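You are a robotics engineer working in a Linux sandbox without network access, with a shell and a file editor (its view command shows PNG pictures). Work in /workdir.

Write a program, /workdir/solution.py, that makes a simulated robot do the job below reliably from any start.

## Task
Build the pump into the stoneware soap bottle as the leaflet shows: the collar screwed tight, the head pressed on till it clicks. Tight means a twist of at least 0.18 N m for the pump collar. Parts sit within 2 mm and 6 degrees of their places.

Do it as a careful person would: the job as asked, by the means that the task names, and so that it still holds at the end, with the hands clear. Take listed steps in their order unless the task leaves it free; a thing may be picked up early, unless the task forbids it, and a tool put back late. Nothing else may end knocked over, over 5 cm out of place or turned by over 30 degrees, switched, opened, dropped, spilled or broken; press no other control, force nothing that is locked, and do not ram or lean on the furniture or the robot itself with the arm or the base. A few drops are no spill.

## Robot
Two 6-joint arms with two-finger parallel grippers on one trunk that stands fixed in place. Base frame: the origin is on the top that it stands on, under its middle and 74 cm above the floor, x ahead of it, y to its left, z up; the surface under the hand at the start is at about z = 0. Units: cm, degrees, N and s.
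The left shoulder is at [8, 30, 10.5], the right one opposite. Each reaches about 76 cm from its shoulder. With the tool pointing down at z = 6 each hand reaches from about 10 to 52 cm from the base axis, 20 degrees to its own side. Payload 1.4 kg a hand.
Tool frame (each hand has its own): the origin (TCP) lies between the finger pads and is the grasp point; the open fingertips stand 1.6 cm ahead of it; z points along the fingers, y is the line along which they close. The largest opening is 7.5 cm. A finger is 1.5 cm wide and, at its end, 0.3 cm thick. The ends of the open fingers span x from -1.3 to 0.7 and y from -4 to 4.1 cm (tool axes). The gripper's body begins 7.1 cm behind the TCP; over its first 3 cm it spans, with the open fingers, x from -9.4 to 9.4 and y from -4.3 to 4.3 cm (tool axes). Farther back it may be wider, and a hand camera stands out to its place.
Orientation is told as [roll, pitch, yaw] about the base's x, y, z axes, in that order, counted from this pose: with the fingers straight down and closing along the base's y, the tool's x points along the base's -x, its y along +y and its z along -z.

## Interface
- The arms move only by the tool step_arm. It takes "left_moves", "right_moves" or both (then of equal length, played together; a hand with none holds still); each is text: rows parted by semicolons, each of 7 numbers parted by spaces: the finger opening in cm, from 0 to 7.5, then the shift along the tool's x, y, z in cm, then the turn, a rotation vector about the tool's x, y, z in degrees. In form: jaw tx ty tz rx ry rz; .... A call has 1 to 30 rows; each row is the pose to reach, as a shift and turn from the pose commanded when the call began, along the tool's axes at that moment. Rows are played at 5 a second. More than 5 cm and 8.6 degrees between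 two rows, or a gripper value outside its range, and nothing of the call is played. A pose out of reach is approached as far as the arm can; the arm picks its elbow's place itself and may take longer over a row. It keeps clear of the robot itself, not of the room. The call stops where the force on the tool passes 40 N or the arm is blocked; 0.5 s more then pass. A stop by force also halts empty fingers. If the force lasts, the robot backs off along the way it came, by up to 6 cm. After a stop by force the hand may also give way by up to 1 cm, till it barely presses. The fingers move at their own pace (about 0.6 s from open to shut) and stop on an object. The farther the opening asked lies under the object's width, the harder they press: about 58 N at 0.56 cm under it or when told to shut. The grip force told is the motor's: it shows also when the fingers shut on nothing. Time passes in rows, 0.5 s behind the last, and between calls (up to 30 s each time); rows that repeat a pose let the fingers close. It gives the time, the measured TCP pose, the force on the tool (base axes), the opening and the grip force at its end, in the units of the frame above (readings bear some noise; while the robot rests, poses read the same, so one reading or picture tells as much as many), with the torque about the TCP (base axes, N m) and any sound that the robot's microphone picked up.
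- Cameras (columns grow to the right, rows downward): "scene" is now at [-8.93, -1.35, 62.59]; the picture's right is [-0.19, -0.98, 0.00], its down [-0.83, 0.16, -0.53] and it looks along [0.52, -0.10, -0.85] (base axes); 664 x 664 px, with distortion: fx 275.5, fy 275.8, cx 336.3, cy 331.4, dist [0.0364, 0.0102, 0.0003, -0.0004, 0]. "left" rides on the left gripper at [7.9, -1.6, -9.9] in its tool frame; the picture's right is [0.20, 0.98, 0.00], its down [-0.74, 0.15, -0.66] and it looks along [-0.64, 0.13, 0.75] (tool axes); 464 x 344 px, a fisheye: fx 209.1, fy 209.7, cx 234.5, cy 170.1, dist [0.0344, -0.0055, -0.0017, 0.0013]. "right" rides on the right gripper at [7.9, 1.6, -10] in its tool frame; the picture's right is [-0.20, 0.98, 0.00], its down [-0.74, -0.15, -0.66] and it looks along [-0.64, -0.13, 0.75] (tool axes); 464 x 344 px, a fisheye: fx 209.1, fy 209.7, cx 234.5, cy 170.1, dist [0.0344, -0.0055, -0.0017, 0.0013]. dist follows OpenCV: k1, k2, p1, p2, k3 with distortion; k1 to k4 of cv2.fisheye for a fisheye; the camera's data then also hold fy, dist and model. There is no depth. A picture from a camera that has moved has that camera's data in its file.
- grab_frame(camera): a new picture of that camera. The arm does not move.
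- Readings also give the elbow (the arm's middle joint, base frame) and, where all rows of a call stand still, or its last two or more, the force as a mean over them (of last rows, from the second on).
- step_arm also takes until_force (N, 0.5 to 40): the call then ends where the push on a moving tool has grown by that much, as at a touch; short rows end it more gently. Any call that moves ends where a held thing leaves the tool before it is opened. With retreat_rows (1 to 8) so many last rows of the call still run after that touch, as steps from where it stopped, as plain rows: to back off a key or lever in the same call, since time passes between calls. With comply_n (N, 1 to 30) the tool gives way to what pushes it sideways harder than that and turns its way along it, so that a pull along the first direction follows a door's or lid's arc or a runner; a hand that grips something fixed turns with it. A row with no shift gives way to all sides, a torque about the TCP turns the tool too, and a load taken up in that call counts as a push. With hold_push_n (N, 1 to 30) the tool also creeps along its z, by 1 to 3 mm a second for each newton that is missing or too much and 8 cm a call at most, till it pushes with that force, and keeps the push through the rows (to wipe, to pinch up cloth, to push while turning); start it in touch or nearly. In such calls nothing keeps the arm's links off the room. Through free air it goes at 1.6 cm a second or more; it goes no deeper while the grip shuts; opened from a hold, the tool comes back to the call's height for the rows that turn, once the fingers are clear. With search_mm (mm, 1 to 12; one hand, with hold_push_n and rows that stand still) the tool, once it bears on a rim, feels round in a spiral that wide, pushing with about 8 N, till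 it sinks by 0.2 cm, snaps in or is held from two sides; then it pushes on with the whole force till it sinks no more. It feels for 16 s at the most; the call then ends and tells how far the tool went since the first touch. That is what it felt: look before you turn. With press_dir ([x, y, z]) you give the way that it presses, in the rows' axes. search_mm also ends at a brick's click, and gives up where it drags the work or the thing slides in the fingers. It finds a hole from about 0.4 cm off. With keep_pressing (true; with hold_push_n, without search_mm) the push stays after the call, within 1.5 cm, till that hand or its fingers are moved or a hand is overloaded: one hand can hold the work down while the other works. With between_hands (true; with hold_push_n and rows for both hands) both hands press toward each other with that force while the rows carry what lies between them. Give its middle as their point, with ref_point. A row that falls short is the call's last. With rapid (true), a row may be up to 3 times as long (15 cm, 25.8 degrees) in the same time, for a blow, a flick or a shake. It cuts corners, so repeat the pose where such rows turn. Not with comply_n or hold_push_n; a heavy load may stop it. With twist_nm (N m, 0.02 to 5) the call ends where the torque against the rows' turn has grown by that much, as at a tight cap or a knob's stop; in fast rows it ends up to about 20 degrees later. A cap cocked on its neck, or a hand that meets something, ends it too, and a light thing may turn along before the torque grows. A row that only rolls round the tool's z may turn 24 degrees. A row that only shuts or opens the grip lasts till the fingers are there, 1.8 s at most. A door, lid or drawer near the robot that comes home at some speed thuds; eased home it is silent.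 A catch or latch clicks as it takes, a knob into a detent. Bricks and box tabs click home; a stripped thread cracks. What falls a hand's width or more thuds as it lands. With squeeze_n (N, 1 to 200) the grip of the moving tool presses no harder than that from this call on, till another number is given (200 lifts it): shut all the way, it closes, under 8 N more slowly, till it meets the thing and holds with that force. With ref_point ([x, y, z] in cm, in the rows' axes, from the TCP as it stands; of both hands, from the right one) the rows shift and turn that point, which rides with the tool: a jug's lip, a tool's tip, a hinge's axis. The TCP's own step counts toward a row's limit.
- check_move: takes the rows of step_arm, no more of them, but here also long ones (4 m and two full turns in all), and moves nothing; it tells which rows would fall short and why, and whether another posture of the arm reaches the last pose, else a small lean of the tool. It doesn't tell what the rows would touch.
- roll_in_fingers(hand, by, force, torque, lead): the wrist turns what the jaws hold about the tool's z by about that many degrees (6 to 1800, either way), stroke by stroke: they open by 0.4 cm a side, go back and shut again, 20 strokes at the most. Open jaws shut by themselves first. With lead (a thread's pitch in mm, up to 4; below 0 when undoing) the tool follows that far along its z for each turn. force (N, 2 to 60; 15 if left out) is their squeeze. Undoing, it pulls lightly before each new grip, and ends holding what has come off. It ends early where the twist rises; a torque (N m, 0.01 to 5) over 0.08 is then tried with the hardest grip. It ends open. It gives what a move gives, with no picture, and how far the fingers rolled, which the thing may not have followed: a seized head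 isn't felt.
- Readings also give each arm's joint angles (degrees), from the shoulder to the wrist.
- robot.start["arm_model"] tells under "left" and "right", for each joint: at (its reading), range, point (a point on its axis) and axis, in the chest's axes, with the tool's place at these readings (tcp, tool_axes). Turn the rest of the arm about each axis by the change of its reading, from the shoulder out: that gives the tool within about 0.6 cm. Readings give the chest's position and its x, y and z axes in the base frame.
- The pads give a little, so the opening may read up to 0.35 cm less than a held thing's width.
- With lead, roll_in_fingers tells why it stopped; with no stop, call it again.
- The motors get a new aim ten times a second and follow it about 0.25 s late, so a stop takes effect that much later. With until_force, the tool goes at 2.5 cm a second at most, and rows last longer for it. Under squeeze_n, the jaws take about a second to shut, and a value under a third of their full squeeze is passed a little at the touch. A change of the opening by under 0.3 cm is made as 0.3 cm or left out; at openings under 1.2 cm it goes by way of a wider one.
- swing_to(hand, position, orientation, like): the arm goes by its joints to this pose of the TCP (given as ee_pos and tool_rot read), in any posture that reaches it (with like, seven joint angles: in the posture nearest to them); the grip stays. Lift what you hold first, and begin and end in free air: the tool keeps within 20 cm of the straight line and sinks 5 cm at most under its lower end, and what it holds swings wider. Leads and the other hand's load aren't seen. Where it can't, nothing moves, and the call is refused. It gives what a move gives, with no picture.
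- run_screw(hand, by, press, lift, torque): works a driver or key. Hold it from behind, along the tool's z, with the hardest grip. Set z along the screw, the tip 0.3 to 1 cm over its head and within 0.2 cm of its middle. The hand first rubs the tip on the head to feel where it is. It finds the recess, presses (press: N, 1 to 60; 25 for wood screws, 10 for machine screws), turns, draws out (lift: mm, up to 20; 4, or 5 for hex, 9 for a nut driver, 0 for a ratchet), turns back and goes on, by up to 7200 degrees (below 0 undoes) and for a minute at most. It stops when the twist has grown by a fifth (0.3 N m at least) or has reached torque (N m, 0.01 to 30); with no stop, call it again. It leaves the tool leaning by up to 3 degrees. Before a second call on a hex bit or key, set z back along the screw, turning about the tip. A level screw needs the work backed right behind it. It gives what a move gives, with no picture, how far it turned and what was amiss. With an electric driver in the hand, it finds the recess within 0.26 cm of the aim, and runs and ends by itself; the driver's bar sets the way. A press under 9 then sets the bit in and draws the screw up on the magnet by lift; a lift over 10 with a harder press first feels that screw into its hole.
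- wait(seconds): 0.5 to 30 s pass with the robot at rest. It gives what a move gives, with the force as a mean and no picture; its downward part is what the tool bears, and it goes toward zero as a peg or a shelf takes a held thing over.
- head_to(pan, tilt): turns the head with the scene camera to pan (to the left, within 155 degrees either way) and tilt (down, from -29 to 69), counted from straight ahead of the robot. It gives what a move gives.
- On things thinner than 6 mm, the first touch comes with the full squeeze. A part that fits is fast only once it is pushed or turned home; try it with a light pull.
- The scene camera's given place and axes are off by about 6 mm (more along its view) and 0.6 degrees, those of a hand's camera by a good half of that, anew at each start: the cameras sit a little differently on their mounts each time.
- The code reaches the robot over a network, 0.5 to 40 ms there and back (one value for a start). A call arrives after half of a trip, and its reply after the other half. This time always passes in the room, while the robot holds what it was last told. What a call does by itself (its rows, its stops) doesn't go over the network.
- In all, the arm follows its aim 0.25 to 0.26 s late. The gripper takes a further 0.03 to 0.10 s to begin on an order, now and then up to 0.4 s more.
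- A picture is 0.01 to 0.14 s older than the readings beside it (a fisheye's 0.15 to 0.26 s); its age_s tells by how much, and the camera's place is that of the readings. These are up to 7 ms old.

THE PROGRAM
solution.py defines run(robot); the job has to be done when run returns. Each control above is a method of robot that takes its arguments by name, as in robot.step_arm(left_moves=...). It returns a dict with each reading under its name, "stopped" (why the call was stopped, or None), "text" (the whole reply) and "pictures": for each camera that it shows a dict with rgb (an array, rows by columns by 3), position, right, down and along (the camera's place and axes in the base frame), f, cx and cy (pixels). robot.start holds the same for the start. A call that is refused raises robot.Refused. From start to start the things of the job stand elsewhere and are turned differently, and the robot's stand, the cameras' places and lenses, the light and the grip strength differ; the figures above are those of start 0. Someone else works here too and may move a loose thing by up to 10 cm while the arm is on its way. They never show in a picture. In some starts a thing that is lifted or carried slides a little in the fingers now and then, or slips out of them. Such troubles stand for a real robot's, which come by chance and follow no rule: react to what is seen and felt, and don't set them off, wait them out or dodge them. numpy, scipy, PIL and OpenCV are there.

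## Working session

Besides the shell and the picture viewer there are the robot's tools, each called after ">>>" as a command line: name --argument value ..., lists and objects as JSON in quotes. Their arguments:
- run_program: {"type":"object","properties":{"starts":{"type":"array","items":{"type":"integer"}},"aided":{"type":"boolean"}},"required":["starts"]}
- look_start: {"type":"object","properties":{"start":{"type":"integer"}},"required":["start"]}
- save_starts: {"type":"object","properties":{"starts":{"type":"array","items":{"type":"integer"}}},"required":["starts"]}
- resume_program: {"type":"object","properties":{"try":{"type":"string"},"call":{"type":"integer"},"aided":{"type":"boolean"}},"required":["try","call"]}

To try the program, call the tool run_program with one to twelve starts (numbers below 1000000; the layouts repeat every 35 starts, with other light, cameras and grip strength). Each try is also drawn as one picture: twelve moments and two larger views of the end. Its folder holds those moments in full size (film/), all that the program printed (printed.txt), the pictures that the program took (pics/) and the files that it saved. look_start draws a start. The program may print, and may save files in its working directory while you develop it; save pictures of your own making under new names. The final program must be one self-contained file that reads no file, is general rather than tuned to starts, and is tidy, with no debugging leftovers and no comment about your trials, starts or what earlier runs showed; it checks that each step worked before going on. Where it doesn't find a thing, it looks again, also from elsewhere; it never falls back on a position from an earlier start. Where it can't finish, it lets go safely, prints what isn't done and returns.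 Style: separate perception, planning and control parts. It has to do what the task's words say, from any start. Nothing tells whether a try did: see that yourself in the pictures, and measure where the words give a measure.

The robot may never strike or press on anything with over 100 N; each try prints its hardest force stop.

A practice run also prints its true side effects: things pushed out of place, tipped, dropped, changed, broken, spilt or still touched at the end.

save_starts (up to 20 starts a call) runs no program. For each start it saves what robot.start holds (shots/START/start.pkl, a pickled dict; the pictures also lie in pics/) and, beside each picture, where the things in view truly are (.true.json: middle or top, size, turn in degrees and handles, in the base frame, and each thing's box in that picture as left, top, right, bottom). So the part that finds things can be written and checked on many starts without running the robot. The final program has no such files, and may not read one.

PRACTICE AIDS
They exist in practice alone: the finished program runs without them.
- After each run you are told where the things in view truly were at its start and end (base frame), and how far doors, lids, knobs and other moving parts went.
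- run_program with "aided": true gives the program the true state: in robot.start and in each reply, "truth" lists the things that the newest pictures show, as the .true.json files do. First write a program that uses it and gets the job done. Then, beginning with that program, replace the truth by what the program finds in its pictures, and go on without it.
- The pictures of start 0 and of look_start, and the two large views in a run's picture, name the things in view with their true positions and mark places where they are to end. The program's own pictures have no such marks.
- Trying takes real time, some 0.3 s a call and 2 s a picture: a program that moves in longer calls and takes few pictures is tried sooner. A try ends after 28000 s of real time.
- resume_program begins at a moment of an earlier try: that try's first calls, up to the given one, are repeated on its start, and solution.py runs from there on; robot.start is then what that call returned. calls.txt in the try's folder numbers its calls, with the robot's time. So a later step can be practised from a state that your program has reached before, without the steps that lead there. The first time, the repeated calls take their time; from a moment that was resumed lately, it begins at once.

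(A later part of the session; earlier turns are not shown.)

View /workdir/runs/062_start3024/film.png

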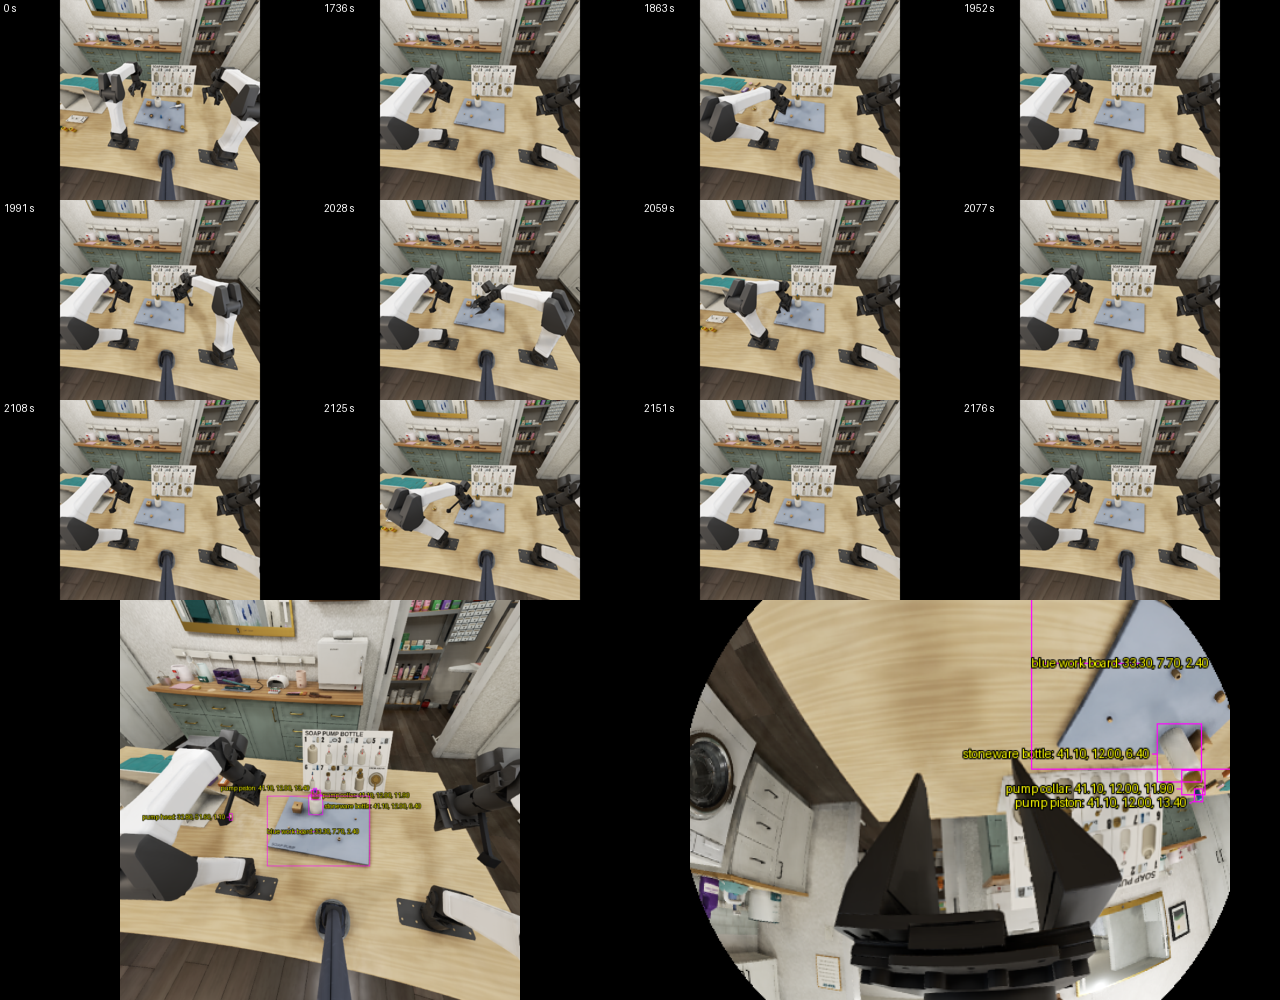

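View /workdir/runs/062_start3027/film.png

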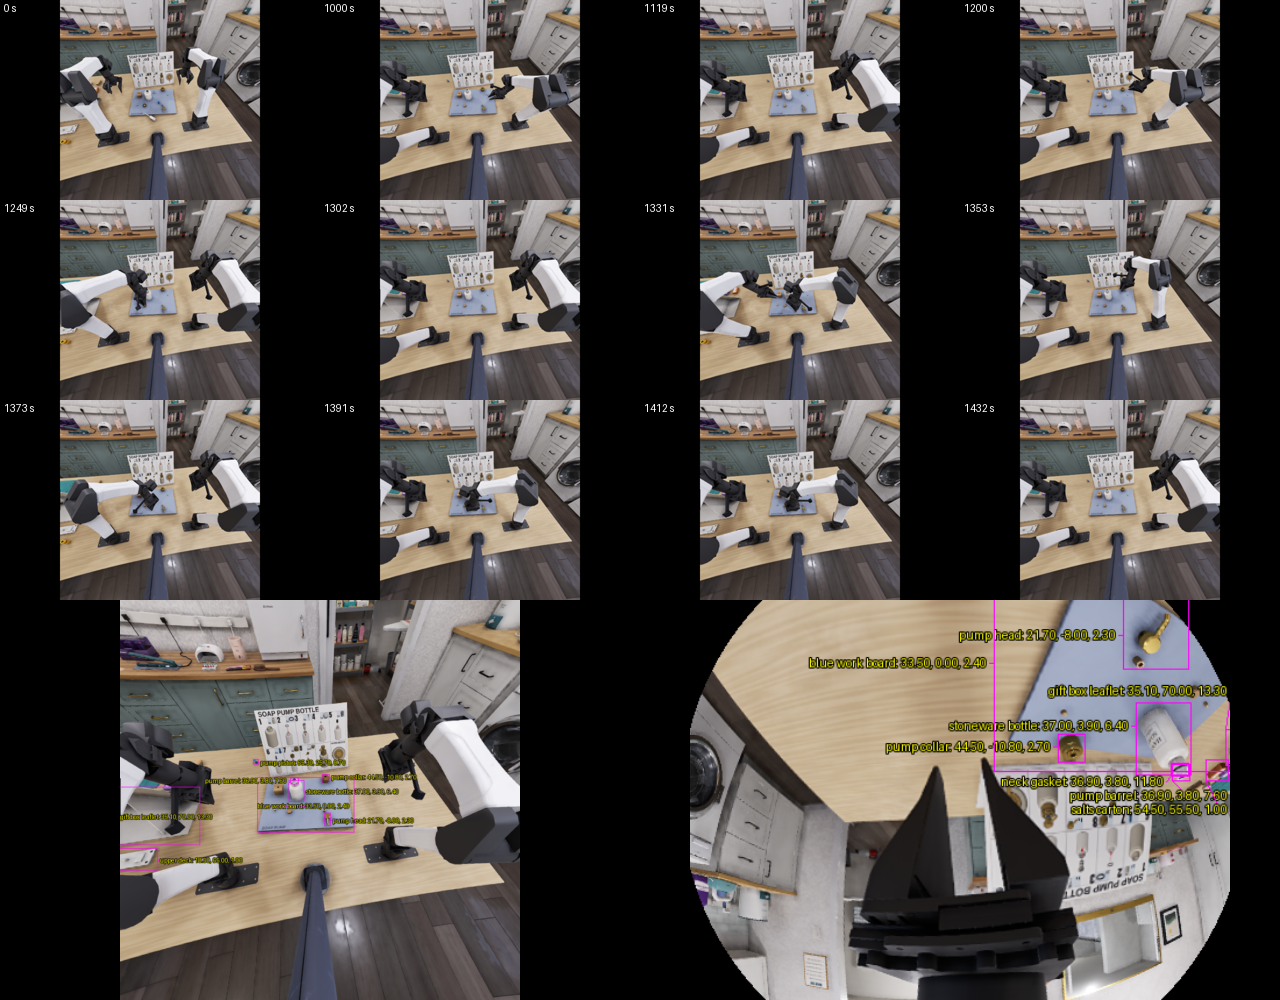

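```bash
cd /workdir; cat src/50_control.py
```

```text
# ======================================================================================
# CONTROL 1: moving soft arms with sticky joints to where they are wanted
# ======================================================================================

PUSH = np.array([0, 0, -1.0, 0, 0, 0])  # a wrench of one newton downwards


class Trouble(Exception):
    """A step did not work."""


class Slipped(Trouble):
    """A held part has left an arm's fingers."""

    def __init__(self, arm):
        super().__init__(f"the {arm.release().kind.name} has slipped out of the fingers")
        self.arm = arm


class Missed(Trouble):
    """The fingers have not got hold of a thing."""


class BottleLost(Trouble):
    """The bottle is not where it was thought to be."""


class Undone(Trouble):
    """The part that was built in last has left its place."""


class Lost(Trouble):
    """A part is not where it was thought to be, as some pictures show."""

    def __init__(self, message, pictures=()):
        super().__init__(message)
        self.pictures = list(pictures)


def excess(error):
    """How far a weighed error of the tool goes beyond its tolerances (1 is just within): across, upright, turned."""
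    return np.array([np.linalg.norm(error[:2]), abs(error[2]), np.linalg.norm(error[3:])])


class Arm(Body):
    """One arm. It keeps count of the pose commanded, since the robot's rows are relative to it."""

    FRICTION = np.array([0.35, 0.3, 0.4, 0.6, 0.65, 0.62])  # degrees by which an unloaded joint trails
    LOAD_FRICTION = 0.14  # the share of a joint's torque that is lost as well
    JERK = np.array([0.11, 0.14, 0.16, 0.14, 0.15, 0.17])  # scatter of a small step, degrees

    def __init__(self, link, hand, start):
        self.link, self.hand = link, hand
        self.calibration = Calibration(hand, self._joints_in(start))
        self.drag = np.zeros((2, 6))  # learnt: how much more each joint trails, forwards and backwards
        self.command, self.jaw = None, 7.5
        self.held, self.pinch, self.truing = None, None, np.eye(4)
        self.read(start)

    def _joints_in(self, reply):
        """The joint angles of a reply, refined by the TCP's place, which is told more finely."""
        side = SIDE[self.hand]
        q = (np.delete(reply[self.hand + "_joint angles"], 2) - [0, 0, 90, 0, 90, 0]) * [-side, 1, 1, 1, side, -side]
        points, axes, tool = chain(self.hand, q)
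        rates = twists_about(axes, points, tool[:3, 3])[:3]
        miss = reply[self.hand + "_ee_pos"] - tool[:3, 3]
        return q + rates.T @ np.linalg.solve(rates @ rates.T + 0.05 * np.eye(3), miss)

    def read(self, reply):
        """Takes in a reply's readings. A stop of either arm makes the measured pose the commanded one."""
        self.reading = self._joints_in(reply)
        self.gap = reply[self.hand + "_finger_gap"]
        self.force = np.array(reply[self.hand + "_contact_force"])
        self.moment = np.array(reply[self.hand + "_moment"])
        if self.command is None or reply.get("stopped"):
            self.command, self.counted = self.reading, False
        self.update()

    def update(self):
        self.lag = self.command - self.reading
        self.base = self.truing @ self.calibration.base
        self.angles = self.reading + self.calibration.errors(self.reading, self.lag)
        self.standing = self.figure(self.angles)
        self.tool = self.seat = self.standing.tool

    def true_to(self, tool=None):
        """Takes the tool to be where a picture has just shown it; with None, forgets that."""
        self.truing = np.eye(4) if tool is None else tool @ inverse(self.tool) @ self.truing
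        self.update()

    def figure(self, q, gap=None, loaded=True):
        load = None
        if loaded and self.held is not None:
            shell = apply(self.held.seat, self.held.kind.shell)
            load = np.pad(shell, ((0, 0), (0, 1)), constant_values=0.1)
        return Figure(self.hand, self.base, q, self.gap if gap is None else gap, load)

    def recount(self):
        """In free air: gives the arm an absolute command, so that the count is right again."""
        reading, tool = self.reading, forward(self.hand, self.reading)
        turn = Rotation.from_matrix(tool[:3, :3] @ TOOL_DOWN).as_euler("xyz", degrees=True)
        reply = self.link.call("swing_to", hand=self.hand, position=tool[:3, 3].tolist(), orientation=turn.tolist())
        if reply and not reply["stopped"]:
            self.command, self.counted = reading, True
            self.update()

    def play(self, commands, **options):
        """Plays joint commands as rows; tells whether all of them were played."""
        rows = []
        for command in commands:
            last = rows[-1] if rows else self.command
            step = difference(forward(self.hand, command), forward(self.hand, last))
            count = int(max(np.linalg.norm(step[:3]) / 3.6, np.linalg.norm(step[3:]) / 7.2)) + 1
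            rows += list(np.linspace(last, command, count + 1)[1:])
        for first in range(0, len(rows), 30):
            back = inverse(forward(self.hand, self.command))
            steps = [back @ forward(self.hand, row) for row in rows[first:first + 30]]
            text = ";".join(" ".join(f"{v:.4f}" for v in (self.jaw, *t[:3, 3], *rotvec(t))) for t in steps)
            before, lag, self.command = self.command, self.lag, rows[first:first + 30][-1]
            reply = self.link.call("step_arm", **{self.hand + "_moves": text}, **options)
            if reply is None:
                self.command = before
                self.update()
                return False
            fell_short = "out of reach" in reply["text"] and not reply["stopped"]
            if fell_short:
                self.command, self.counted = self.reading + lag, False
                self.update()
            for arm in self.link.arms.values():
                arm.check_grip(reply["stopped"] or "")
            if fell_short or reply["stopped"]:
                return False
        return True

    def check_grip(self, stop):
        if self.held and (self.gap < max(0.07, self.pinch.width - 0.7) or "left the tool" in stop):
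            raise Slipped(self)

    @property
    def feels_empty(self):
        """Whether the fingers have shut as far as they were told to. Rubber may still be between them."""
        return self.gap < self.jaw + 0.07

    def hold(self, thing, pinch):
        thing.ride(self)
        self.held, self.pinch = thing, pinch

    def release(self):
        thing, self.held = self.held, None
        thing.ride(None)
        return thing

    def trail(self, angles, way):
        """By how many degrees the joints trail their command when they turn these ways (+1, 0, -1)."""
        load = np.abs(weight_torques(self.hand, angles)) * self.LOAD_FRICTION / STIFFNESS
        return way * (self.FRICTION + load + np.where(way > 0, *self.drag))

    def _learn(self, way, start):
        """After a free move: joints that followed show their friction, those that stuck a lower bound of it."""
        extra = way * (self.lag - self.trail(self.angles, way))
        followed = way * (self.reading - start) > 0.12
        change = np.where(followed, 0.25 * np.clip(extra, -0.4, 0.4), 0.3 * np.clip(extra, 0, 0.4))
        self.drag = np.clip(self.drag + change * np.array([way > 0, way < 0]), -0.3, 0.9)

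    def _command_for(self, angles, lag):
        reading = angles - self.calibration.errors(angles - self.calibration.values[12:18], lag)
        return np.clip(reading + lag, JOINT_LOW, JOINT_HIGH)

    def effort(self, angles, wrench):
        """How far the commands must lead for the tool to exert this force (N) and torque (N m)."""
        points, axes, tool = chain(self.hand, angles)
        return twists_about(axes, points, tool[:3, 3]).T @ (wrench / np.repeat([100 * RAD, 1], 3)) / STIFFNESS

    def follow(self, path, pace=2.5, hold=1, wrench=None, **options):
        """Moves through joint angles, pace cm a row, each joint led by as much as it trails."""
        commands, last, lag, start = [], self.angles, self.lag, self.reading
        for angles in path:
            count = int(sweep(angles - last) / 1.75 / pace) + 1
            for point in np.linspace(last, angles, count + 1)[1:]:
                low, high = self.trail(point, -np.ones(6)), self.trail(point, np.ones(6))
                lag = np.clip(lag + 8 * (angles - last) / count, low, high)
                commands.append(self._command_for(point, lag + (0 if wrench is None else self.effort(point, wrench))))
            last = angles
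        done = self.play(commands + commands[-1:] * hold, **options)
        if done and wrench is None:
            self._learn((np.abs(self.reading - start) > 2) * (1 * (lag == high) - (lag == low)), start)
        return done

    def press(self, wrench, rows=3):
        """Builds up a force on what the tool touches, without moving."""
        lead = self.effort(self.angles, wrench)
        return self.play([self.command + lead * min(1, (k + 1) / rows) for k in range(rows + 1)])

    def relax(self):
        """Takes the force off."""
        return self.play([self.command - self.lag * share for share in (0.35, 0.7, 1, 1)])

    def line(self, target, pace=0.8, **options):
        """Moves the tool along a straight line."""
        start, back = self.tool, inverse(self.base)
        way = difference(target, start)
        count = int(max(np.linalg.norm(way[:3]) / 0.5, np.linalg.norm(way[3:]) / 4) / max(1, pace / 0.5)) + 1
        path = [backward(self.hand, back @ moved(start, way * k / count)) for k in range(1, count + 1)]
        return all(q is not None for q in path) and self.follow(path, pace=max(pace, 1.5), **options)

    def rates(self, point):
        """How a point of the tool moves, and the tool turns, for one degree of each joint."""
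        points, axes, _ = chain(self.hand, self.angles)
        return twists_about(axes @ self.base[:3, :3].T, apply(self.base, points), point)

    def shift(self, step, run_up=0.0, free=True):
        """Turns some joints by step and lets the others rest. A stuck joint can't make a very
        small step, so it may first go back by run_up."""
        way, start = np.sign(step), self.reading
        resting = np.clip(self.lag, -0.3 * self.FRICTION, 0.3 * self.FRICTION)
        lag = np.where(way == 0, resting, self.trail(self.angles, way))
        goal = self._command_for(self.angles + step, lag)
        short = np.abs(step) < run_up
        back = goal - short * (step + way * run_up + self.trail(self.angles, way) - self.trail(self.angles, -way))
        done = self.play([back, back, goal, goal, goal][2 * np.array_equal(back, goal):])
        if done and free:
            self._learn(way * ~short, start)
        return done

    def dip(self, depth):
        """Lowers the tool by the shoulder alone: its arc is nearly upright, and adds no scatter sideways."""
        return self.shift(np.eye(6)[1] * depth / -self.rates(self.position)[2, 1], free=depth < 0)

    def nudge(self, twist, point, gauge):
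        """One small step that moves a point of the tool by twist. Every joint that breaks loose
        adds scatter, so it uses the set of joints that is expected to leave the least error."""
        rates, wanted = gauge @ self.rates(point), gauge @ twist
        scatter = self.JERK ** 2 * (rates ** 2).sum(0) + 0.02
        best = np.inf, None
        for choice in range(1, 64):
            used = choice >> np.arange(6) & 1
            part = rates * used
            step = np.linalg.solve(part.T @ part + 0.05 * np.eye(6), part.T @ wanted)
            cost = ((part @ step - wanted) ** 2).sum() + scatter @ used + 0.05 * step @ step
            if cost < best[0]:
                best = cost, step
        return self.shift(best[1], run_up=0.3)

    def gauge(self, across, upright, turn):
        """Weighs an error of the tool against these tolerances; across is taken across the shoulder's arc."""
        arc = self.rates(self.position)[:3, 1]
        return block_diag(np.vstack([np.c_[np.eye(2), -arc[:2] / arc[2]] / across, UP / upright]), np.eye(3) / turn)

    def miss(self, target, point):
        """The twist that takes a point (in the tool's frame) to where target has it."""
        return np.r_[apply(target, point) - apply(self.tool, point), difference(target, self.tool)[3:]]

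    def settle(self, target, point, gauge, tries=8):
        """Nudges the tool till it is at target as gauge counts."""
        for _ in range(tries):
            twist = self.miss(target, point)
            errors = excess(gauge @ twist)
            turn_first = np.repeat([1, 4 if errors[2] > 1 else 1], 3)[:, None]
            if errors.max() < 1 or not self.nudge(twist, apply(self.tool, point), gauge * turn_first):
                break

    def fingers(self, opening, squeeze=None, rows=2):
        self.jaw = float(np.clip(opening, 0, 7.5))
        return self.play([self.command] * rows, **({} if squeeze is None else {"squeeze_n": squeeze}))


class Link:
    """The connection to the robot; it passes each reply's readings on to the arms."""

    def __init__(self, robot):
        self.robot = robot
        self.arms = {hand: Arm(self, hand, robot.start) for hand in SIDE}
        self.sounds = []
        self.crowdings = 0  # how often the robot has held an arm back from the other one

    def call(self, name, **arguments):
        """The reply, or None if the robot refused."""
        try:
            reply = getattr(self.robot, name)(**arguments)
        except self.robot.Refused:
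            return None
        if "left_ee_pos" in reply:
            self.sounds += [sound for sound in ("snap", "click", "thud") if sound in reply["text"]]
            self.crowdings += "meet the other arm" in reply["text"]
            for arm in self.arms.values():
                arm.read(reply)
        return reply
```

```bash
cd /workdir && cat src/36_finder.py
```

```text
# ======================================================================================
# PERCEPTION 4: finding loose things by their colour and silhouette
# ======================================================================================

# A colour is a mean and a deviation of (blueness, greenness, log brightness), counted from the board's.
WHITE = (-0.21, 0.03, 0.08), (0.06, 0.02, 0.35)
GREY = (-0.16, 0.01, -0.3), (0.09, 0.025, 0.5)
BLUE = (0.85, 0.1, -0.8), (0.3, 0.06, 0.4)
BRASS = (-1.0, 0.24, -0.5), (0.35, 0.08, 0.55)
BLACK = (-0.2, 0, -1.6), (0.3, 0.05, 0.45)
BOARD_COLOURS = [((0, 0, 0), (0.035, 0.012, 0.15)), ((0.02, 0, -0.4), (0.06, 0.025, 0.35))]
TABLE_COLOURS = [((0, 0, 0), (0.055, 0.015, 0.13)), ((-0.14, 0.03, -0.4), (0.12, 0.03, 0.3))]
TABLE_TONE = np.array([-0.54, 0.08, 0])
BRINK_COLOUR = (-0.2, 0.03, -0.2), (0.2, 0.03, 0.4)

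# tilts: how the thing may lie; discs: its dark holes and even faces, as (height, radius, facing up or down, is a hole)
Looks = namedtuple("Looks", "colour cell tilts discs", defaults=[()])
LOOKS = {BOTTLE: Looks(WHITE, 0.45, [0]), BARREL: Looks(WHITE, 0.2, [87, 180]),
         COLLAR: Looks(BRASS, 0.18, [0, 25, 90, 180], [(2.93, 0.56, 1, True), (0, 1.5, -1, True)]),
         HEAD: Looks(BRASS, 0.16, [0, 35, 75, 180], [(0, 0.5, -1, True), (2.2, 1.05, 1, False)]),
         PISTON: Looks(BLUE, 0.13, [0, 94, 180]), GASKET: Looks(BLACK, 0.1, [0, 25]),
         BALL: Looks(GREY, 0.1, [0]), SPRING: Looks(GREY, 0.13, [0, 90])}


def tone(rgb):
    red, green, blue = np.moveaxis(np.log(rgb + 8), -1, 0)
    return np.stack([blue - red, green - (red + blue) / 2, (red + green + blue) / 3], -1)


def likelihood(tones, colour):
    mean, deviation = np.array(colour)
    return (1 + (((tones - mean) / deviation) ** 2).sum(-1) / 8) ** -5.5 / deviation.prod()


def skin(kind, spacing):
    """Points just under a thing's surface, about so far apart."""
    axes = [np.arange(low, high, spacing / 2.5) for low, high in zip(kind.shell.min(0) - 0.1, kind.shell.max(0) + 0.1)]
    points = np.stack(np.meshgrid(*axes), -1).reshape(-1, 3)
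    depth = -Thing(kind, np.eye(4)).distance(points)
    points = points[(depth > 0.2 * spacing) & (depth < 0.62 * spacing)]
    return points[np.unique((points / spacing).round(), axis=0, return_index=True)[1]].astype(np.float32)


class Window:
    """A small square of a picture, facing its camera, with each cell's evidence for a kind of thing."""

    def __init__(self, backdrop, kind, middle):
        picture = backdrop.picture
        self.picture, self.eye, self.cell, self.discs = picture, picture.eye, LOOKS[kind].cell, LOOKS[kind].discs
        self.distance = np.linalg.norm(middle - picture.eye)
        self.axes = rot_between(UP, middle - picture.eye)
        self.half = int((1.3 * kind.radius + 1.7) / self.cell)
        steps = np.arange(-self.half, self.half + 1) * self.cell
        points = middle + steps[:, None, None] * self.axes[:, 0] + steps[:, None] * self.axes[:, 1]
        self.evidence = backdrop.evidence(points.reshape(-1, 3), kind)
        self.sharpness = min(1.0, picture.focal[0] / self.distance / 10)
        self.weight = self.sharpness * self.cell ** 2

    def _cells(self, points):
        local = (points - self.eye.astype(np.float32)) @ self.axes.astype(np.float32)
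        cells = local[..., :2] * (self.distance / self.cell / local[..., 2:]) + (self.half + 0.5)
        return np.clip(cells, 0, 2 * self.half).astype(int) @ [2 * self.half + 1, 1]

    def silhouettes(self, points):
        """For each set of points, the cells that they cover."""
        covered = np.zeros((len(points), len(self.evidence)), np.float32)
        covered[np.arange(len(points))[:, None], self._cells(points)] = 1
        return covered

    def _brightness(self, points):
        return tone(self.picture.sample(self.picture.project(points)))[..., 2]

    def scores(self, points, origins, turns):
        """For each way to lie, how well it has its colour in its silhouette and its discs in their places."""
        scores = self.silhouettes(points) @ self.evidence * self.weight
        spokes = CIRCLE[::2] @ turns.transpose(0, 2, 1)
        for height, radius, side, hole in self.discs:
            middles = (origins + height * turns[:, :, 2])[:, None]
            core, inner, rim = (self._brightness(middles + r * spokes)
                                for r in (0.3 * radius, 0.7 * radius, radius + 0.2))
            evidence = self.evidence[self._cells(middles + (radius + 0.2) * hole * spokes)]
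            if hole:
                shown = soft(rim - inner - 0.3, 0.25) * (evidence > 0)
            else:
                even = soft(0.06 - np.abs(inner + np.roll(inner, 6, 1) - core - np.roll(core, 6, 1)), 0.03)
                shown = even * soft(np.abs(rim - inner) - 0.08, 0.08) * soft(0.12 - np.abs(inner - core), 0.05)
            facing = side * (unit(self.eye - middles[:, 0]) * turns[:, :, 2]).sum(1)
            worth = 3 * self.sharpness ** 2 * np.clip(4 * facing - 0.8, 0, 1)
            scores += worth * ((shown - 0.35) * (evidence != 0)).mean(1)
        return scores

    def overlap(self, points):
        """How much of one silhouette has the colour, and how much differs, in it and round it."""
        inside = self.silhouettes(points[None])[0]
        size = 2 * int(0.7 / self.cell) + 1
        round_it = cv2.dilate(inside.reshape(2 * self.half + 1, -1), np.ones((size, size))).ravel() - inside
        found, missing = np.maximum(self.evidence, 0), np.maximum(-self.evidence, 0)
        return self.weight * np.array([inside @ found, inside @ missing + round_it @ found, inside.sum()])


def standing_out(tones):
    """How much each cell of a map differs from the median of those round it."""
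    levels = np.clip(128 + 80 * (tones - np.median(tones, (0, 1))), 0, 255).astype(np.uint8)
    return np.linalg.norm(levels.astype(np.float32) - cv2.medianBlur(levels, 21), axis=-1) / 80


def local_median(values, mask, width):
    """The median of the masked values round each cell of a map; where there are none, the median of all."""
    levels = np.linspace(*np.percentile(values[mask], [0.5, 99.5]), 17)
    step = levels[1] - levels[0] + 1e-6
    above = np.clip((values[..., None] - levels) / step + 0.5, 0, 1).astype(np.float32) - 0.5
    votes = cv2.GaussianBlur(above * mask[..., None], (0, 0), width) + 0.03 * above[mask].mean(0)
    crossing = np.clip(votes[..., :-1] / (votes[..., :-1] - votes[..., 1:] + 1e-9), 0, 1)
    return levels[0] + step * crossing.sum(-1)


class Backdrop:
    """The bare board and table as one picture shows them, under its uneven light."""

    LOW, HIGH, SPACING = np.array([-28.0, -38.0]), np.array([24.0, 38.0]), 0.8

    def __init__(self, room, picture, fallback):
        self.room, self.picture = room, picture
        self.points = self.grid(room, self.SPACING, 0)
        self.tones = tone(picture.sample(picture.project(self.points)))
        self.usual = [np.median(self.tones[mask], 0) if mask.sum() > 100 or fallback is None else fallback.usual[i]
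                      for i, mask in enumerate(self._bare())]
        gain = np.clip(TABLE_TONE[0] / (self.usual[1] - self.usual[0])[0], 0.7, 1.6)
        self.gain, self.lights = np.array([gain, gain, 1]), {}

    @classmethod
    def grid(cls, room, spacing, height):
        """Points so high over the board and the table round it."""
        axes = [np.arange(low, high, spacing) for low, high in zip(cls.LOW, cls.HIGH)]
        points = apply(room.board.pose, np.stack(np.meshgrid(*axes, [0], indexing="ij"), -1)[:, :, 0])
        points[..., 2] = room.floor(points) + height
        return points

    def behind(self, points, skip=None):
        """What lies behind points in the picture: is it board, is it table, is it known at all, and where."""
        room, eye, back = self.room, self.picture.eye, inverse(self.room.board.pose)
        rays = points - eye
        hits = [eye + rays * ((z - eye[2]) / np.minimum(rays[:, 2:], -1e-3)) for z in (BOARD_TOP, 0)]
        top, foot = ((np.abs(apply(back, hit)[:, :2]) - BOARD_HALF).max(1) for hit in hits)
        pixel = np.linalg.norm(rays, axis=1) / self.picture.focal[0]
        hit = np.where(top[:, None] < 0, *hits)
        known = self.picture.sees(points, margin=0.015) & (apply(inverse(room.leaflet), hit)[:, 0] < -pixel)
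        known &= (np.hypot(hit[:, 0], hit[:, 1]) > 7.5) & (hit[:, 0] > 0) & (np.abs(hit[:, 1]) < 48)
        known &= (hit[:, 0] > 11) | (np.abs(hit[:, 1]) < 18.5)
        for thing in room.obstacles() + self.picture.bottles:
            if thing.kind is not skip and not isinstance(thing.carrier, Arm):
                known[known] = ~thing.hides(eye, hit[known], 0.1 + np.median(pixel))
        return top < -0.3 - pixel, np.minimum(top, foot) > 0.15 + pixel, known, apply(back, hit)[:, :2]

    def _bare(self):
        """The cells of the grid that show the board, and those that show the table."""
        *surfaces, known, _ = self.behind(self.points.reshape(-1, 3))
        known &= np.linalg.norm(self.points - self.picture.eye, axis=-1).ravel() < 2.3 * self.picture.eye[2]
        return [(known & surface).reshape(self.points.shape[:2]) for surface in surfaces]

    def light(self, places, width):
        """How board and table differ from their usual tone within about width of these places."""
        if width not in self.lights:
            self.lights[width] = [
                np.dstack([local_median(self.tones[..., k] - usual[k], mask, width / self.SPACING) for k in range(3)])
                if mask.sum() > 100 else 0 * self.tones for mask, usual in zip(self._bare(), self.usual)]
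        cells = np.clip((places - self.LOW) / self.SPACING, 0, np.array(self.tones.shape[:2]) - 1).round().astype(int)
        return [light[cells[:, 0], cells[:, 1]] * self.gain for light in self.lights[width]]

    def tones_at(self, points):
        return (tone(self.picture.sample(self.picture.project(points))) - self.usual[0]) * self.gain

    def evidence(self, points, kind):
        """For each point: 1 where the picture has a kind's colour, -1 where it shows bare board or table, else 0."""
        tones, table = self.tones_at(points), (self.usual[1] - self.usual[0]) * self.gain
        on_board, on_table, known, places = self.behind(points, kind)
        lights = self.light(places, 2 + kind.radius * (0.6 if kind is BOTTLE else 0.25))
        bare = sum(there * (likelihood(tones - usual - light, lit) + 0.1 * likelihood(tones - usual, lit)
                            + 0.2 * likelihood(tones - usual - light / 2, shaded))
                   for there, usual, light, (lit, shaded)
                   in zip((~on_table, ~on_board), (0, table), lights, (BOARD_COLOURS, TABLE_COLOURS)))
        brink = 20 * likelihood(tones, BRINK_COLOUR) * ~(on_board | on_table)
        light = np.where(on_table[:, None], lights[1], lights[0])
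        own = (likelihood(tones, LOOKS[kind].colour) + likelihood(tones - light, LOOKS[kind].colour)) / 2
        against = 0.5 if kind is SPRING else 1
        votes = (own / against - bare * against - 0.15) / (own / against + bare + brink + 0.5)
        return (known * votes).astype(np.float32)


Match = namedtuple("Match", "score fit pose")


def repeats(kind, turns):
    """For each way to lie, how many of those before it are much the same."""
    alike = turns[:, :, 2] @ turns[:, :, 2].T
    if kind is HEAD:
        alike = np.minimum(alike, turns[:, :, 0] @ turns[:, :, 0].T)
    return np.tril((np.abs(alike) if kind is SPRING else alike) > 0.93, -1).sum(1)


class Finder:
    """Finds out where the loose things are and how they lie."""

    def __init__(self, eyes):
        self.eyes, self.room = eyes, eyes.room
        self.skins = {kind: skin(kind, looks.cell * 1.15) for kind, looks in LOOKS.items()}
        self.latest = {}
        self.letdowns = []  # places where the thing now wanted was not got
        self.random = np.random.default_rng(0)

    def backdrop(self, picture):
        if picture.backdrop is None:
            fallback = self.latest.get(picture.camera, self.latest.get("scene"))
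            picture.backdrop = self.latest[picture.camera] = Backdrop(self.room, picture, fallback)
        return picture.backdrop

    def find_leaflet(self, picture):
        """The line where the leaflet stands on the table, behind the board."""
        x, y = np.meshgrid(np.arange(15.5, 30, 0.15), np.arange(-16, 16.1, 1.0))
        points = apply(self.room.board.pose, np.stack([x, y, 0 * x], -1))
        tones = self.backdrop(picture).tones_at(points)
        paper = np.sign(likelihood(tones, GREY) - likelihood(tones - TABLE_TONE, TABLE_COLOURS[0]))
        paper *= picture.sees(points)
        lines = [(foot, turn, x - foot + y * np.tan(turn * RAD))
                 for foot in np.arange(16.5, 27, 0.15) for turn in np.arange(-12, 12.1, 1.0)]
        foot, turn, _ = max(lines, key=lambda line: (paper * np.sign(line[2]) * (np.abs(line[2]) < 1.2)).sum())
        self.room.leaflet = self.room.board.pose @ pose([foot - 0.4, 0, 0], rot_z(turn) @ rot_y(20))

    def _resting(self, kind, turns, places):
        """A thing so turned, with its centre over these places, lowered on to what is under it:
        its skins, its origins, and by how far its weight misses its support."""
        centre = self.skins[kind].mean(0)
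        points = (self.skins[kind] - centre) @ turns.transpose(0, 2, 1).astype(np.float32)
        points[..., :2] += places[:, None].astype(np.float32)
        gaps = points[..., 2] - self.room.floor(points).astype(np.float32)
        lift = 0.25 * LOOKS[kind].cell - gaps.min(1)
        points[..., 2] += lift[:, None]
        ways = CIRCLE[::3, :2].astype(np.float32)
        aloft = np.maximum(gaps + lift[:, None] - 0.15, 0)[..., None]
        props = (points - points.mean(1, keepdims=True))[..., :2] @ ways.T - 5 * aloft
        return points, np.column_stack([places, lift]) - turns @ centre, np.maximum(-props.max(1).min(1), 0)

    def matches(self, kind, place, pictures):
        """The ways in which a thing could lie near a place, by how well they fill its colour in the pictures."""
        middle = np.r_[place[:2], self.room.floor(place) + (5 if kind is BOTTLE else 1)]
        windows = [Window(self.backdrop(picture), kind, middle) for picture in pictures]
        tilts, seeds = LOOKS[kind].tilts, []
        for tilt, yaw, spin in itertools.product(tilts, range(0, 360, 30), (90, 270)):
            lying = 0 < tilt < 180
            if kind is HEAD and (lying or spin == 90) or spin == 90 and (lying or yaw < 60):
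                seeds.append((0, rot_z(yaw) @ rot_y(tilt) @ rot_z(spin), middle[:2]))
        for scatter, keep in zip((1, 0.8, 0.7, 0.6, 0.5, 0.35, 0.25, 0.15, 0.1), (36, 24, 16, 12, 9, 7, 5, 5, 5)):
            noise = self.random.normal(size=(len(seeds), max(16, 150 // len(seeds)), 5)) * scatter
            noise *= self.random.uniform(size=noise.shape) < 0.7
            noise[:, 0] = 0
            twists = noise[..., :3].reshape(-1, 3) * [1, 1, 1.3] * (len(tilts) > 1) * min(14, 35 / kind.radius)
< truncated lines 259-267 >
...           best = best[np.argsort(-scores.max(1))]
            best = best[np.argsort(repeats(kind, turns[best]), kind="stable")][:keep]
            seeds = [(scores.flat[i], turns[i], places[i]) for i in best]
        return [Match(scores.flat[i], self._fit(windows, points[i]), pose(origins[i], turns[i])) for i in best]

    @staticmethod
    def _fit(windows, points):
        found, wrong, whole = sum(window.overlap(points) for window in windows)
        return found / (found + wrong + 0.15 * whole)

    def _credit(self, points):
        """Less than 1 near places that have been a letdown."""
        return 0.75 ** sum(np.linalg.norm((points - place)[..., :2], axis=-1) < 1.8 for place in self.letdowns)

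    def _places(self, kind, pictures, near):
        """The likeliest places for a thing, anywhere or near one point, each with the pictures that show it best."""
        spacing = 0.8 if kind is BOTTLE else 0.35
        points = Backdrop.grid(self.room, spacing, {BOTTLE: 4.5, GASKET: 0.2}.get(kind, 0.8))
        total, weights = np.zeros((2, *points.shape[:2]))
        shares = []
        for picture in pictures:
            evidence = self.backdrop(picture).evidence(points.reshape(-1, 3), kind).reshape(total.shape)
            sharp = picture.focal[0] * picture.eye[2] / ((points - picture.eye) ** 2).sum(-1)
            total += evidence * sharp
            weights += np.abs(evidence) * sharp
            shares.append(cv2.blur(np.abs(evidence) * sharp, (7, 7)))
        mean = np.maximum(total / (weights + 1.5), 0).astype(np.float32)
        mean = cv2.GaussianBlur(mean, (0, 0), min(kind.radius / 2.2, 2.2 if kind is BOTTLE else 1.5) / spacing)
        if near is None:
            mean *= self._credit(points)
        else:
            mean *= np.linalg.norm((points - near)[..., :2], axis=-1) < kind.radius + 0.8
        for _ in range(3 if near is None else 1):
            peak = np.unravel_index(mean.argmax(), mean.shape)
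            if mean[peak] < 0.03:
                return
            best = np.argsort([-share[peak] for share in shares])[:3]
            yield points[peak], [pictures[i] for i in best if shares[i][peak] > 0.5]
            mean[np.linalg.norm((points - points[peak])[..., :2], axis=-1) < max(2, kind.radius)] = 0

    def newcomers(self, kind, picture, earlier):
        """The places where something has turned up since an earlier picture of the same view, the plainest first."""
        points = Backdrop.grid(self.room, 0.2, 0.4)
        now, before = (tone(each.sample(picture.project(points))).astype(np.float32) for each in (picture, earlier))
        known = self.backdrop(picture).behind(points.reshape(-1, 3), kind)[2].reshape(points.shape[:2])
        known &= earlier.sees(points)
        signs = np.minimum(standing_out(now), standing_out(now - before))
        signs = cv2.GaussianBlur(np.clip(signs - 0.06, 0, 0.3) * known, (0, 0), 2.5) * self._credit(points) ** 3
        for _ in range(4):
            peak = np.unravel_index(signs.argmax(), signs.shape)
            note("newcomer", kind.name, points[peak], signs[peak])
            if signs[peak] > 0.025:
                yield points[peak]
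            signs[np.linalg.norm((points - points[peak])[..., :2], axis=-1) < 3.5] = 0

    def find(self, kind, pictures, least=0.33, near=None):
        """Looks for a thing in these pictures; tells whether a match at least so good was found."""
        best = Match(0, 0, None)
        rival = {COLLAR: HEAD, HEAD: COLLAR}.get(kind)
        for place, views in self._places(kind, pictures, near):
            match = self.matches(kind, place, views)[0] if views else best
            match = match._replace(fit=match.fit * (self._credit(place) if near is None else 1))
            if match.fit > max(least, best.fit) and (rival is None or rival.name in self.room.things
                                                     or self.matches(rival, place, views)[0].score < match.score):
                best = match
            if best.fit > 0.6:
                break
        note("found", kind.name, best)
        if best.pose is not None:
            self.room.things.setdefault(kind.name, Thing(kind, best.pose)).pose = best.pose
        return best.pose is not None

    def _skin(self, thing):
        return apply(thing.pose, self.skins[thing.kind]).astype(np.float32)

    def fill(self, thing, pictures):
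        """How much of a thing's silhouette has its colour, and how much of it was seen at all."""
        points = self._skin(thing)
        windows = [Window(self.backdrop(picture), thing.kind, points.mean(0)) for picture in pictures]
        evidence = np.concatenate([window.evidence[window.silhouettes(points[None])[0] > 0] for window in windows])
        return np.maximum(evidence, 0).sum() / (np.abs(evidence).sum() + 1), np.abs(evidence).mean()

    @staticmethod
    def _glitters(ball, picture):
        """Whether the ball's place has the speckled grey of mirroring steel."""
        tones = tone(picture.sample(picture.project(facing_grid(picture, ball.position, [1, 0.1, 0], 6))))
        speckle = np.abs(tones[..., 2] - cv2.GaussianBlur(tones[..., 2], (0, 0), 2.5))
        return np.median(speckle) > 0.04 and np.percentile(tones[..., 0], 15) > -0.22

    def is_there(self, thing, picture):
        fill, seen = self.fill(thing, [picture])
        note("fill", thing.kind.name, fill, seen)
        if fill > 0.4 or seen < 0.25 and not (is_doubtful(thing) and thing.points > 40):
            return True
        return self._glitters(thing, picture) if thing.kind is BALL else thing.support > 0.6

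    def _hover(self, kind, at):
        """How far a thing would be over the board or the table."""
        shell = apply(at, kind.shell)
        return (shell[:, 2] - self.room.floor(shell)).min()

    def is_perched(self, thing):
        return self._hover(thing.kind, thing.pose) > 0.6

    def _ground(self, thing):
        """Has a thing rest on what is under it, squarely if it nearly does; sets its covariance for a fit."""
        kind, middle = thing.kind, apply(thing.pose, thing.kind.middle)
        lying = kind in (SPRING, COLLAR) and abs(thing.axis[2]) < 0.7
        axis = thing.axis * ([1, 1, 0] if lying else UP)
        square = turned(thing.pose, rot_between(thing.axis, axis), middle)
        square = shifted(square, -UP * self._hover(kind, square))
        foot = apply(square, kind.shell)
        foot = foot[foot[:, 2] < foot[:, 2].min() + 0.05]
        if (angle_between(thing.axis, axis) < (25 if kind in (SPRING, PISTON) else 7)
                and np.mean(foot[:, 2] - self.room.floor(foot) < 0.06) > 0.6):
            thing.pose, doubt = square, spread([0.15, 0.15, 0.03], [0.7, 0.7, 5])
        else:
            thing.pose = shifted(thing.pose, -UP * self._hover(kind, thing.pose))
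            doubt = spread([0.15, 0.15, 0.08], min(6, 14 / kind.radius))
        lever = np.hstack([np.eye(6, 3), twists_about(np.eye(3), middle[None], thing.position)])
        thing.cov = lever @ doubt @ lever.T

    def _outlined(self, thing, at, pictures):
        """A copy of a thing, fitted to its edges from this pose; and from some beside it, if it lies at a slant."""
        trials, middle = [], apply(at, thing.kind.middle)
        for way in (0 * UP, *CIRCLE[::6]):
            trial = Thing(thing.kind, turned(at, rot(8 * way), middle))
            views = [copy.copy(picture) for picture in pictures]
            for reaches in ((5, 3, 2), (3, 2))[:2 * (thing.kind is not BALL)]:
                self._ground(trial)
                fit([trial], views, reaches, self.room.obstacles([thing]))
            trials.append(trial)
            if not is_outlined(thing.kind) or abs(trial.axis[2]) > 0.999 or trial.support > 0.7:
                break
        return max(trials, key=lambda trial: trial.support)

    def confirm(self, thing, pictures):
        """Finds out from close pictures how exactly a thing lies. Tells whether that is beyond
        doubt; None if the thing is not there."""
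        if self.is_perched(thing):
            thing.cov = spread([0.15, 0.15, 0.04], 1.5)
            return thing.carrier is not None or self.refine(thing, pictures[-1]) or None
        if thing.kind is GASKET and self._hangs_at_peg(thing, pictures):
            return len(pictures) > 1
        matches = self.matches(thing.kind, self._skin(thing).mean(0), pictures)
        if matches[0].fit < 0.3 or matches[0].score <= 0:
            return None
        tried = []
        for match, repeated in zip(matches, repeats(thing.kind, np.array([match.pose[:3, :3] for match in matches]))):
            if repeated or match.score < 0.8 * matches[0].score:
                continue
            trial = self._outlined(thing, match.pose, pictures)
            tried.append((3 * match.score / matches[0].score + trial.support, trial))
            note("rival", thing.kind.name, match, trial)
        tried.sort(key=lambda pair: -pair[0])
        thing.pose = tried[0][1].pose
        self._ground(thing)
        standing = abs(thing.axis[2]) > 0.999
        if thing.kind is not BALL:
            self.eyes.measure([thing], pictures, (3, 2, 2))
        if thing.kind is GASKET and thing.points > 60 and thing.support < (0.5 if len(pictures) > 1 else 0.3):
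            return None  # shadows have its colour, but not its edges
        clear = len(tried) == 1 or tried[0][0] > tried[1][0] + 0.2 / len(pictures)
        doubtful = thing.kind is BALL or thing.kind in (COLLAR, HEAD) and thing.support < 0.5
        return clear and len(pictures) > int(not standing) + int(doubtful)

    def refine(self, thing, picture):
        """A last look at a thing whose pose is known well; tells whether it is still there."""
        if thing.kind is not BALL:
            thing.cov = thing.cov + spread(0.04, 0.3)
            self.eyes.measure([thing], [picture], (4, 3, 2))
        return self.is_there(thing, picture)

    def is_inside(self, kind, picture):
        """Whether a picture from above shows the ball or the spring in the barrel. The empty throat
        is black; the ball shows grey inside a black ring, which the spring then covers."""
        bottle = self.room.things["bottle"].pose

        def brightness(middle, radius, share=50):
            pixels = picture.project(apply(bottle, middle + radius * CIRCLE))
            return np.percentile(picture.sample(pixels).mean(-1), share)

        core = brightness(UP * 7.6, 0.25)
        ring = min(brightness(np.array([x, y, 7.6]), radius, 65) for radius in (0.58, 0.63, 0.68)
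                   for x, y in itertools.product(np.arange(-0.2, 0.21, 0.05), repeat=2))
        note("inside", kind, ring / core, core / brightness(UP * 11.79, 0.95))
        return core > 0.15 * brightness(UP * 11.79, 0.95) if kind is BALL else ring > core

    def lodged_spring(self, picture):
        """The pose of a spring that leans out of the barrel and so darkens its rim, seen from above; or None."""
        mouth = apply(self.room.things["barrel"].pose, UP * 10.79)
        rim = picture.sample(picture.project(mouth + 0.95 * CIRCLE)).mean(-1)
        dark = (rim < 0.7 * np.median(rim)) & picture.sees(mouth + 0.95 * CIRCLE, 0.03)
        lean = unit(dark @ CIRCLE)
        return pose(mouth - 0.12 * UP - 0.36 * lean, rot_between(UP, UP + 0.87 * lean)) if dark.sum() > 2 else None

    def _best_guess(self, kind, guesses, pictures):
        """The pose, near one of these guesses, in which a thing's outline shows best; None if it shows in none."""
        best, others = None, [thing for thing in self.room.obstacles() if thing.kind is not kind]
        for guess in guesses:
            trial = Thing(kind, guess, spread(0.25, 7))
            fit([trial], [copy.copy(picture) for picture in pictures], (10, 4, 2), others)
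            if trial.points > 60 and (best is None or trial.support > best.support):
                best = trial
        note("askew", best and best.support)
        return best.pose if best and best.support > 0.55 else None

    def askew(self, part, upright, mouth, pictures):
        """The pose of a part that has tipped about a mouth from this upright pose, and stuck there; or None.
        A gasket may also hang on the rim, with its foot on the bottle's shoulder."""
        guesses = [turned(upright, rot(way * tilt), mouth) for tilt in (15, 30, 45) for way in CIRCLE[::3]]
        if part.kind is GASKET:
            guesses += [pose(mouth + 1.1 * way - 0.26 * UP, rot_between(UP, UP + 2 * way)) for way in CIRCLE[::2]]
        return self._best_guess(part.kind, guesses, pictures)

    def gasket_at_peg(self, pictures):
        """The gasket's pose if it sits on its peg, is hooked over it or leans on it; else None."""
        seat = self.room.peg_seat(GASKET)
        guesses = [pose(seat + off * way + rise * UP, rot_between(UP, UP + slope * way)) for way in CIRCLE[::3]
                   for off, rise, slope in ((0.3, 0, 0.7), (0.4, 0.25, 0.25), (1.3, -0.25, 0.45))]
        return self._best_guess(GASKET, [pose(seat), *guesses], pictures)

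    def _hangs_at_peg(self, gasket, pictures):
        """Measures a gasket that hangs at its peg, where its colour tells little; tells whether it does."""
        near = np.linalg.norm(gasket.position - self.room.peg_seat(GASKET)) < 2
        at = self.gasket_at_peg(pictures) if near else None
        if at is not None:
            gasket.pose, gasket.cov = at, spread(0.1, 3)
            self.eyes.measure([gasket], pictures, (3, 2, 2))
        return at is not None

    def _outlined_bottle(self, picture, doubt, reaches):
        """A copy of the bottle, fitted to its edges in a picture."""
        bottle = self.room.things["bottle"]
        standing = pose([*bottle.position[:2], self.room.floor(bottle.position)])
        trial = Thing(BOTTLE, standing, spread([doubt, doubt, 0.01], 0.1))
        fit([trial], [copy.copy(picture)], reaches, self.room.obstacles([bottle]))
        trial.support *= trial.points > 25
        return trial

    def find_bottle(self, picture, least=0.4):
        """Looks for the bottle all over a picture; tells whether that much of its outline was found."""
        if not self.find(BOTTLE, [picture]):
            return False
        trial = self._outlined_bottle(picture, 0.7, (8, 3, 2))
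        self.room.things["bottle"].pose = trial.pose
        return trial.support > least

    def bottle_has_moved(self):
        """Looks at the bottle with the scene camera, and follows it if someone has moved it."""
        bottle, picture = self.room.things["bottle"], self.eyes.look("scene")
        before, support = bottle.pose, self._outlined_bottle(picture, 0.15, (2, 2)).support
        if (support < 0.6 and self.find_bottle(picture, max(0.55, support + 0.15))
                and np.linalg.norm(bottle.position - before[:3, 3]) > 1.3):
            return True
        bottle.pose = before
        return False
```

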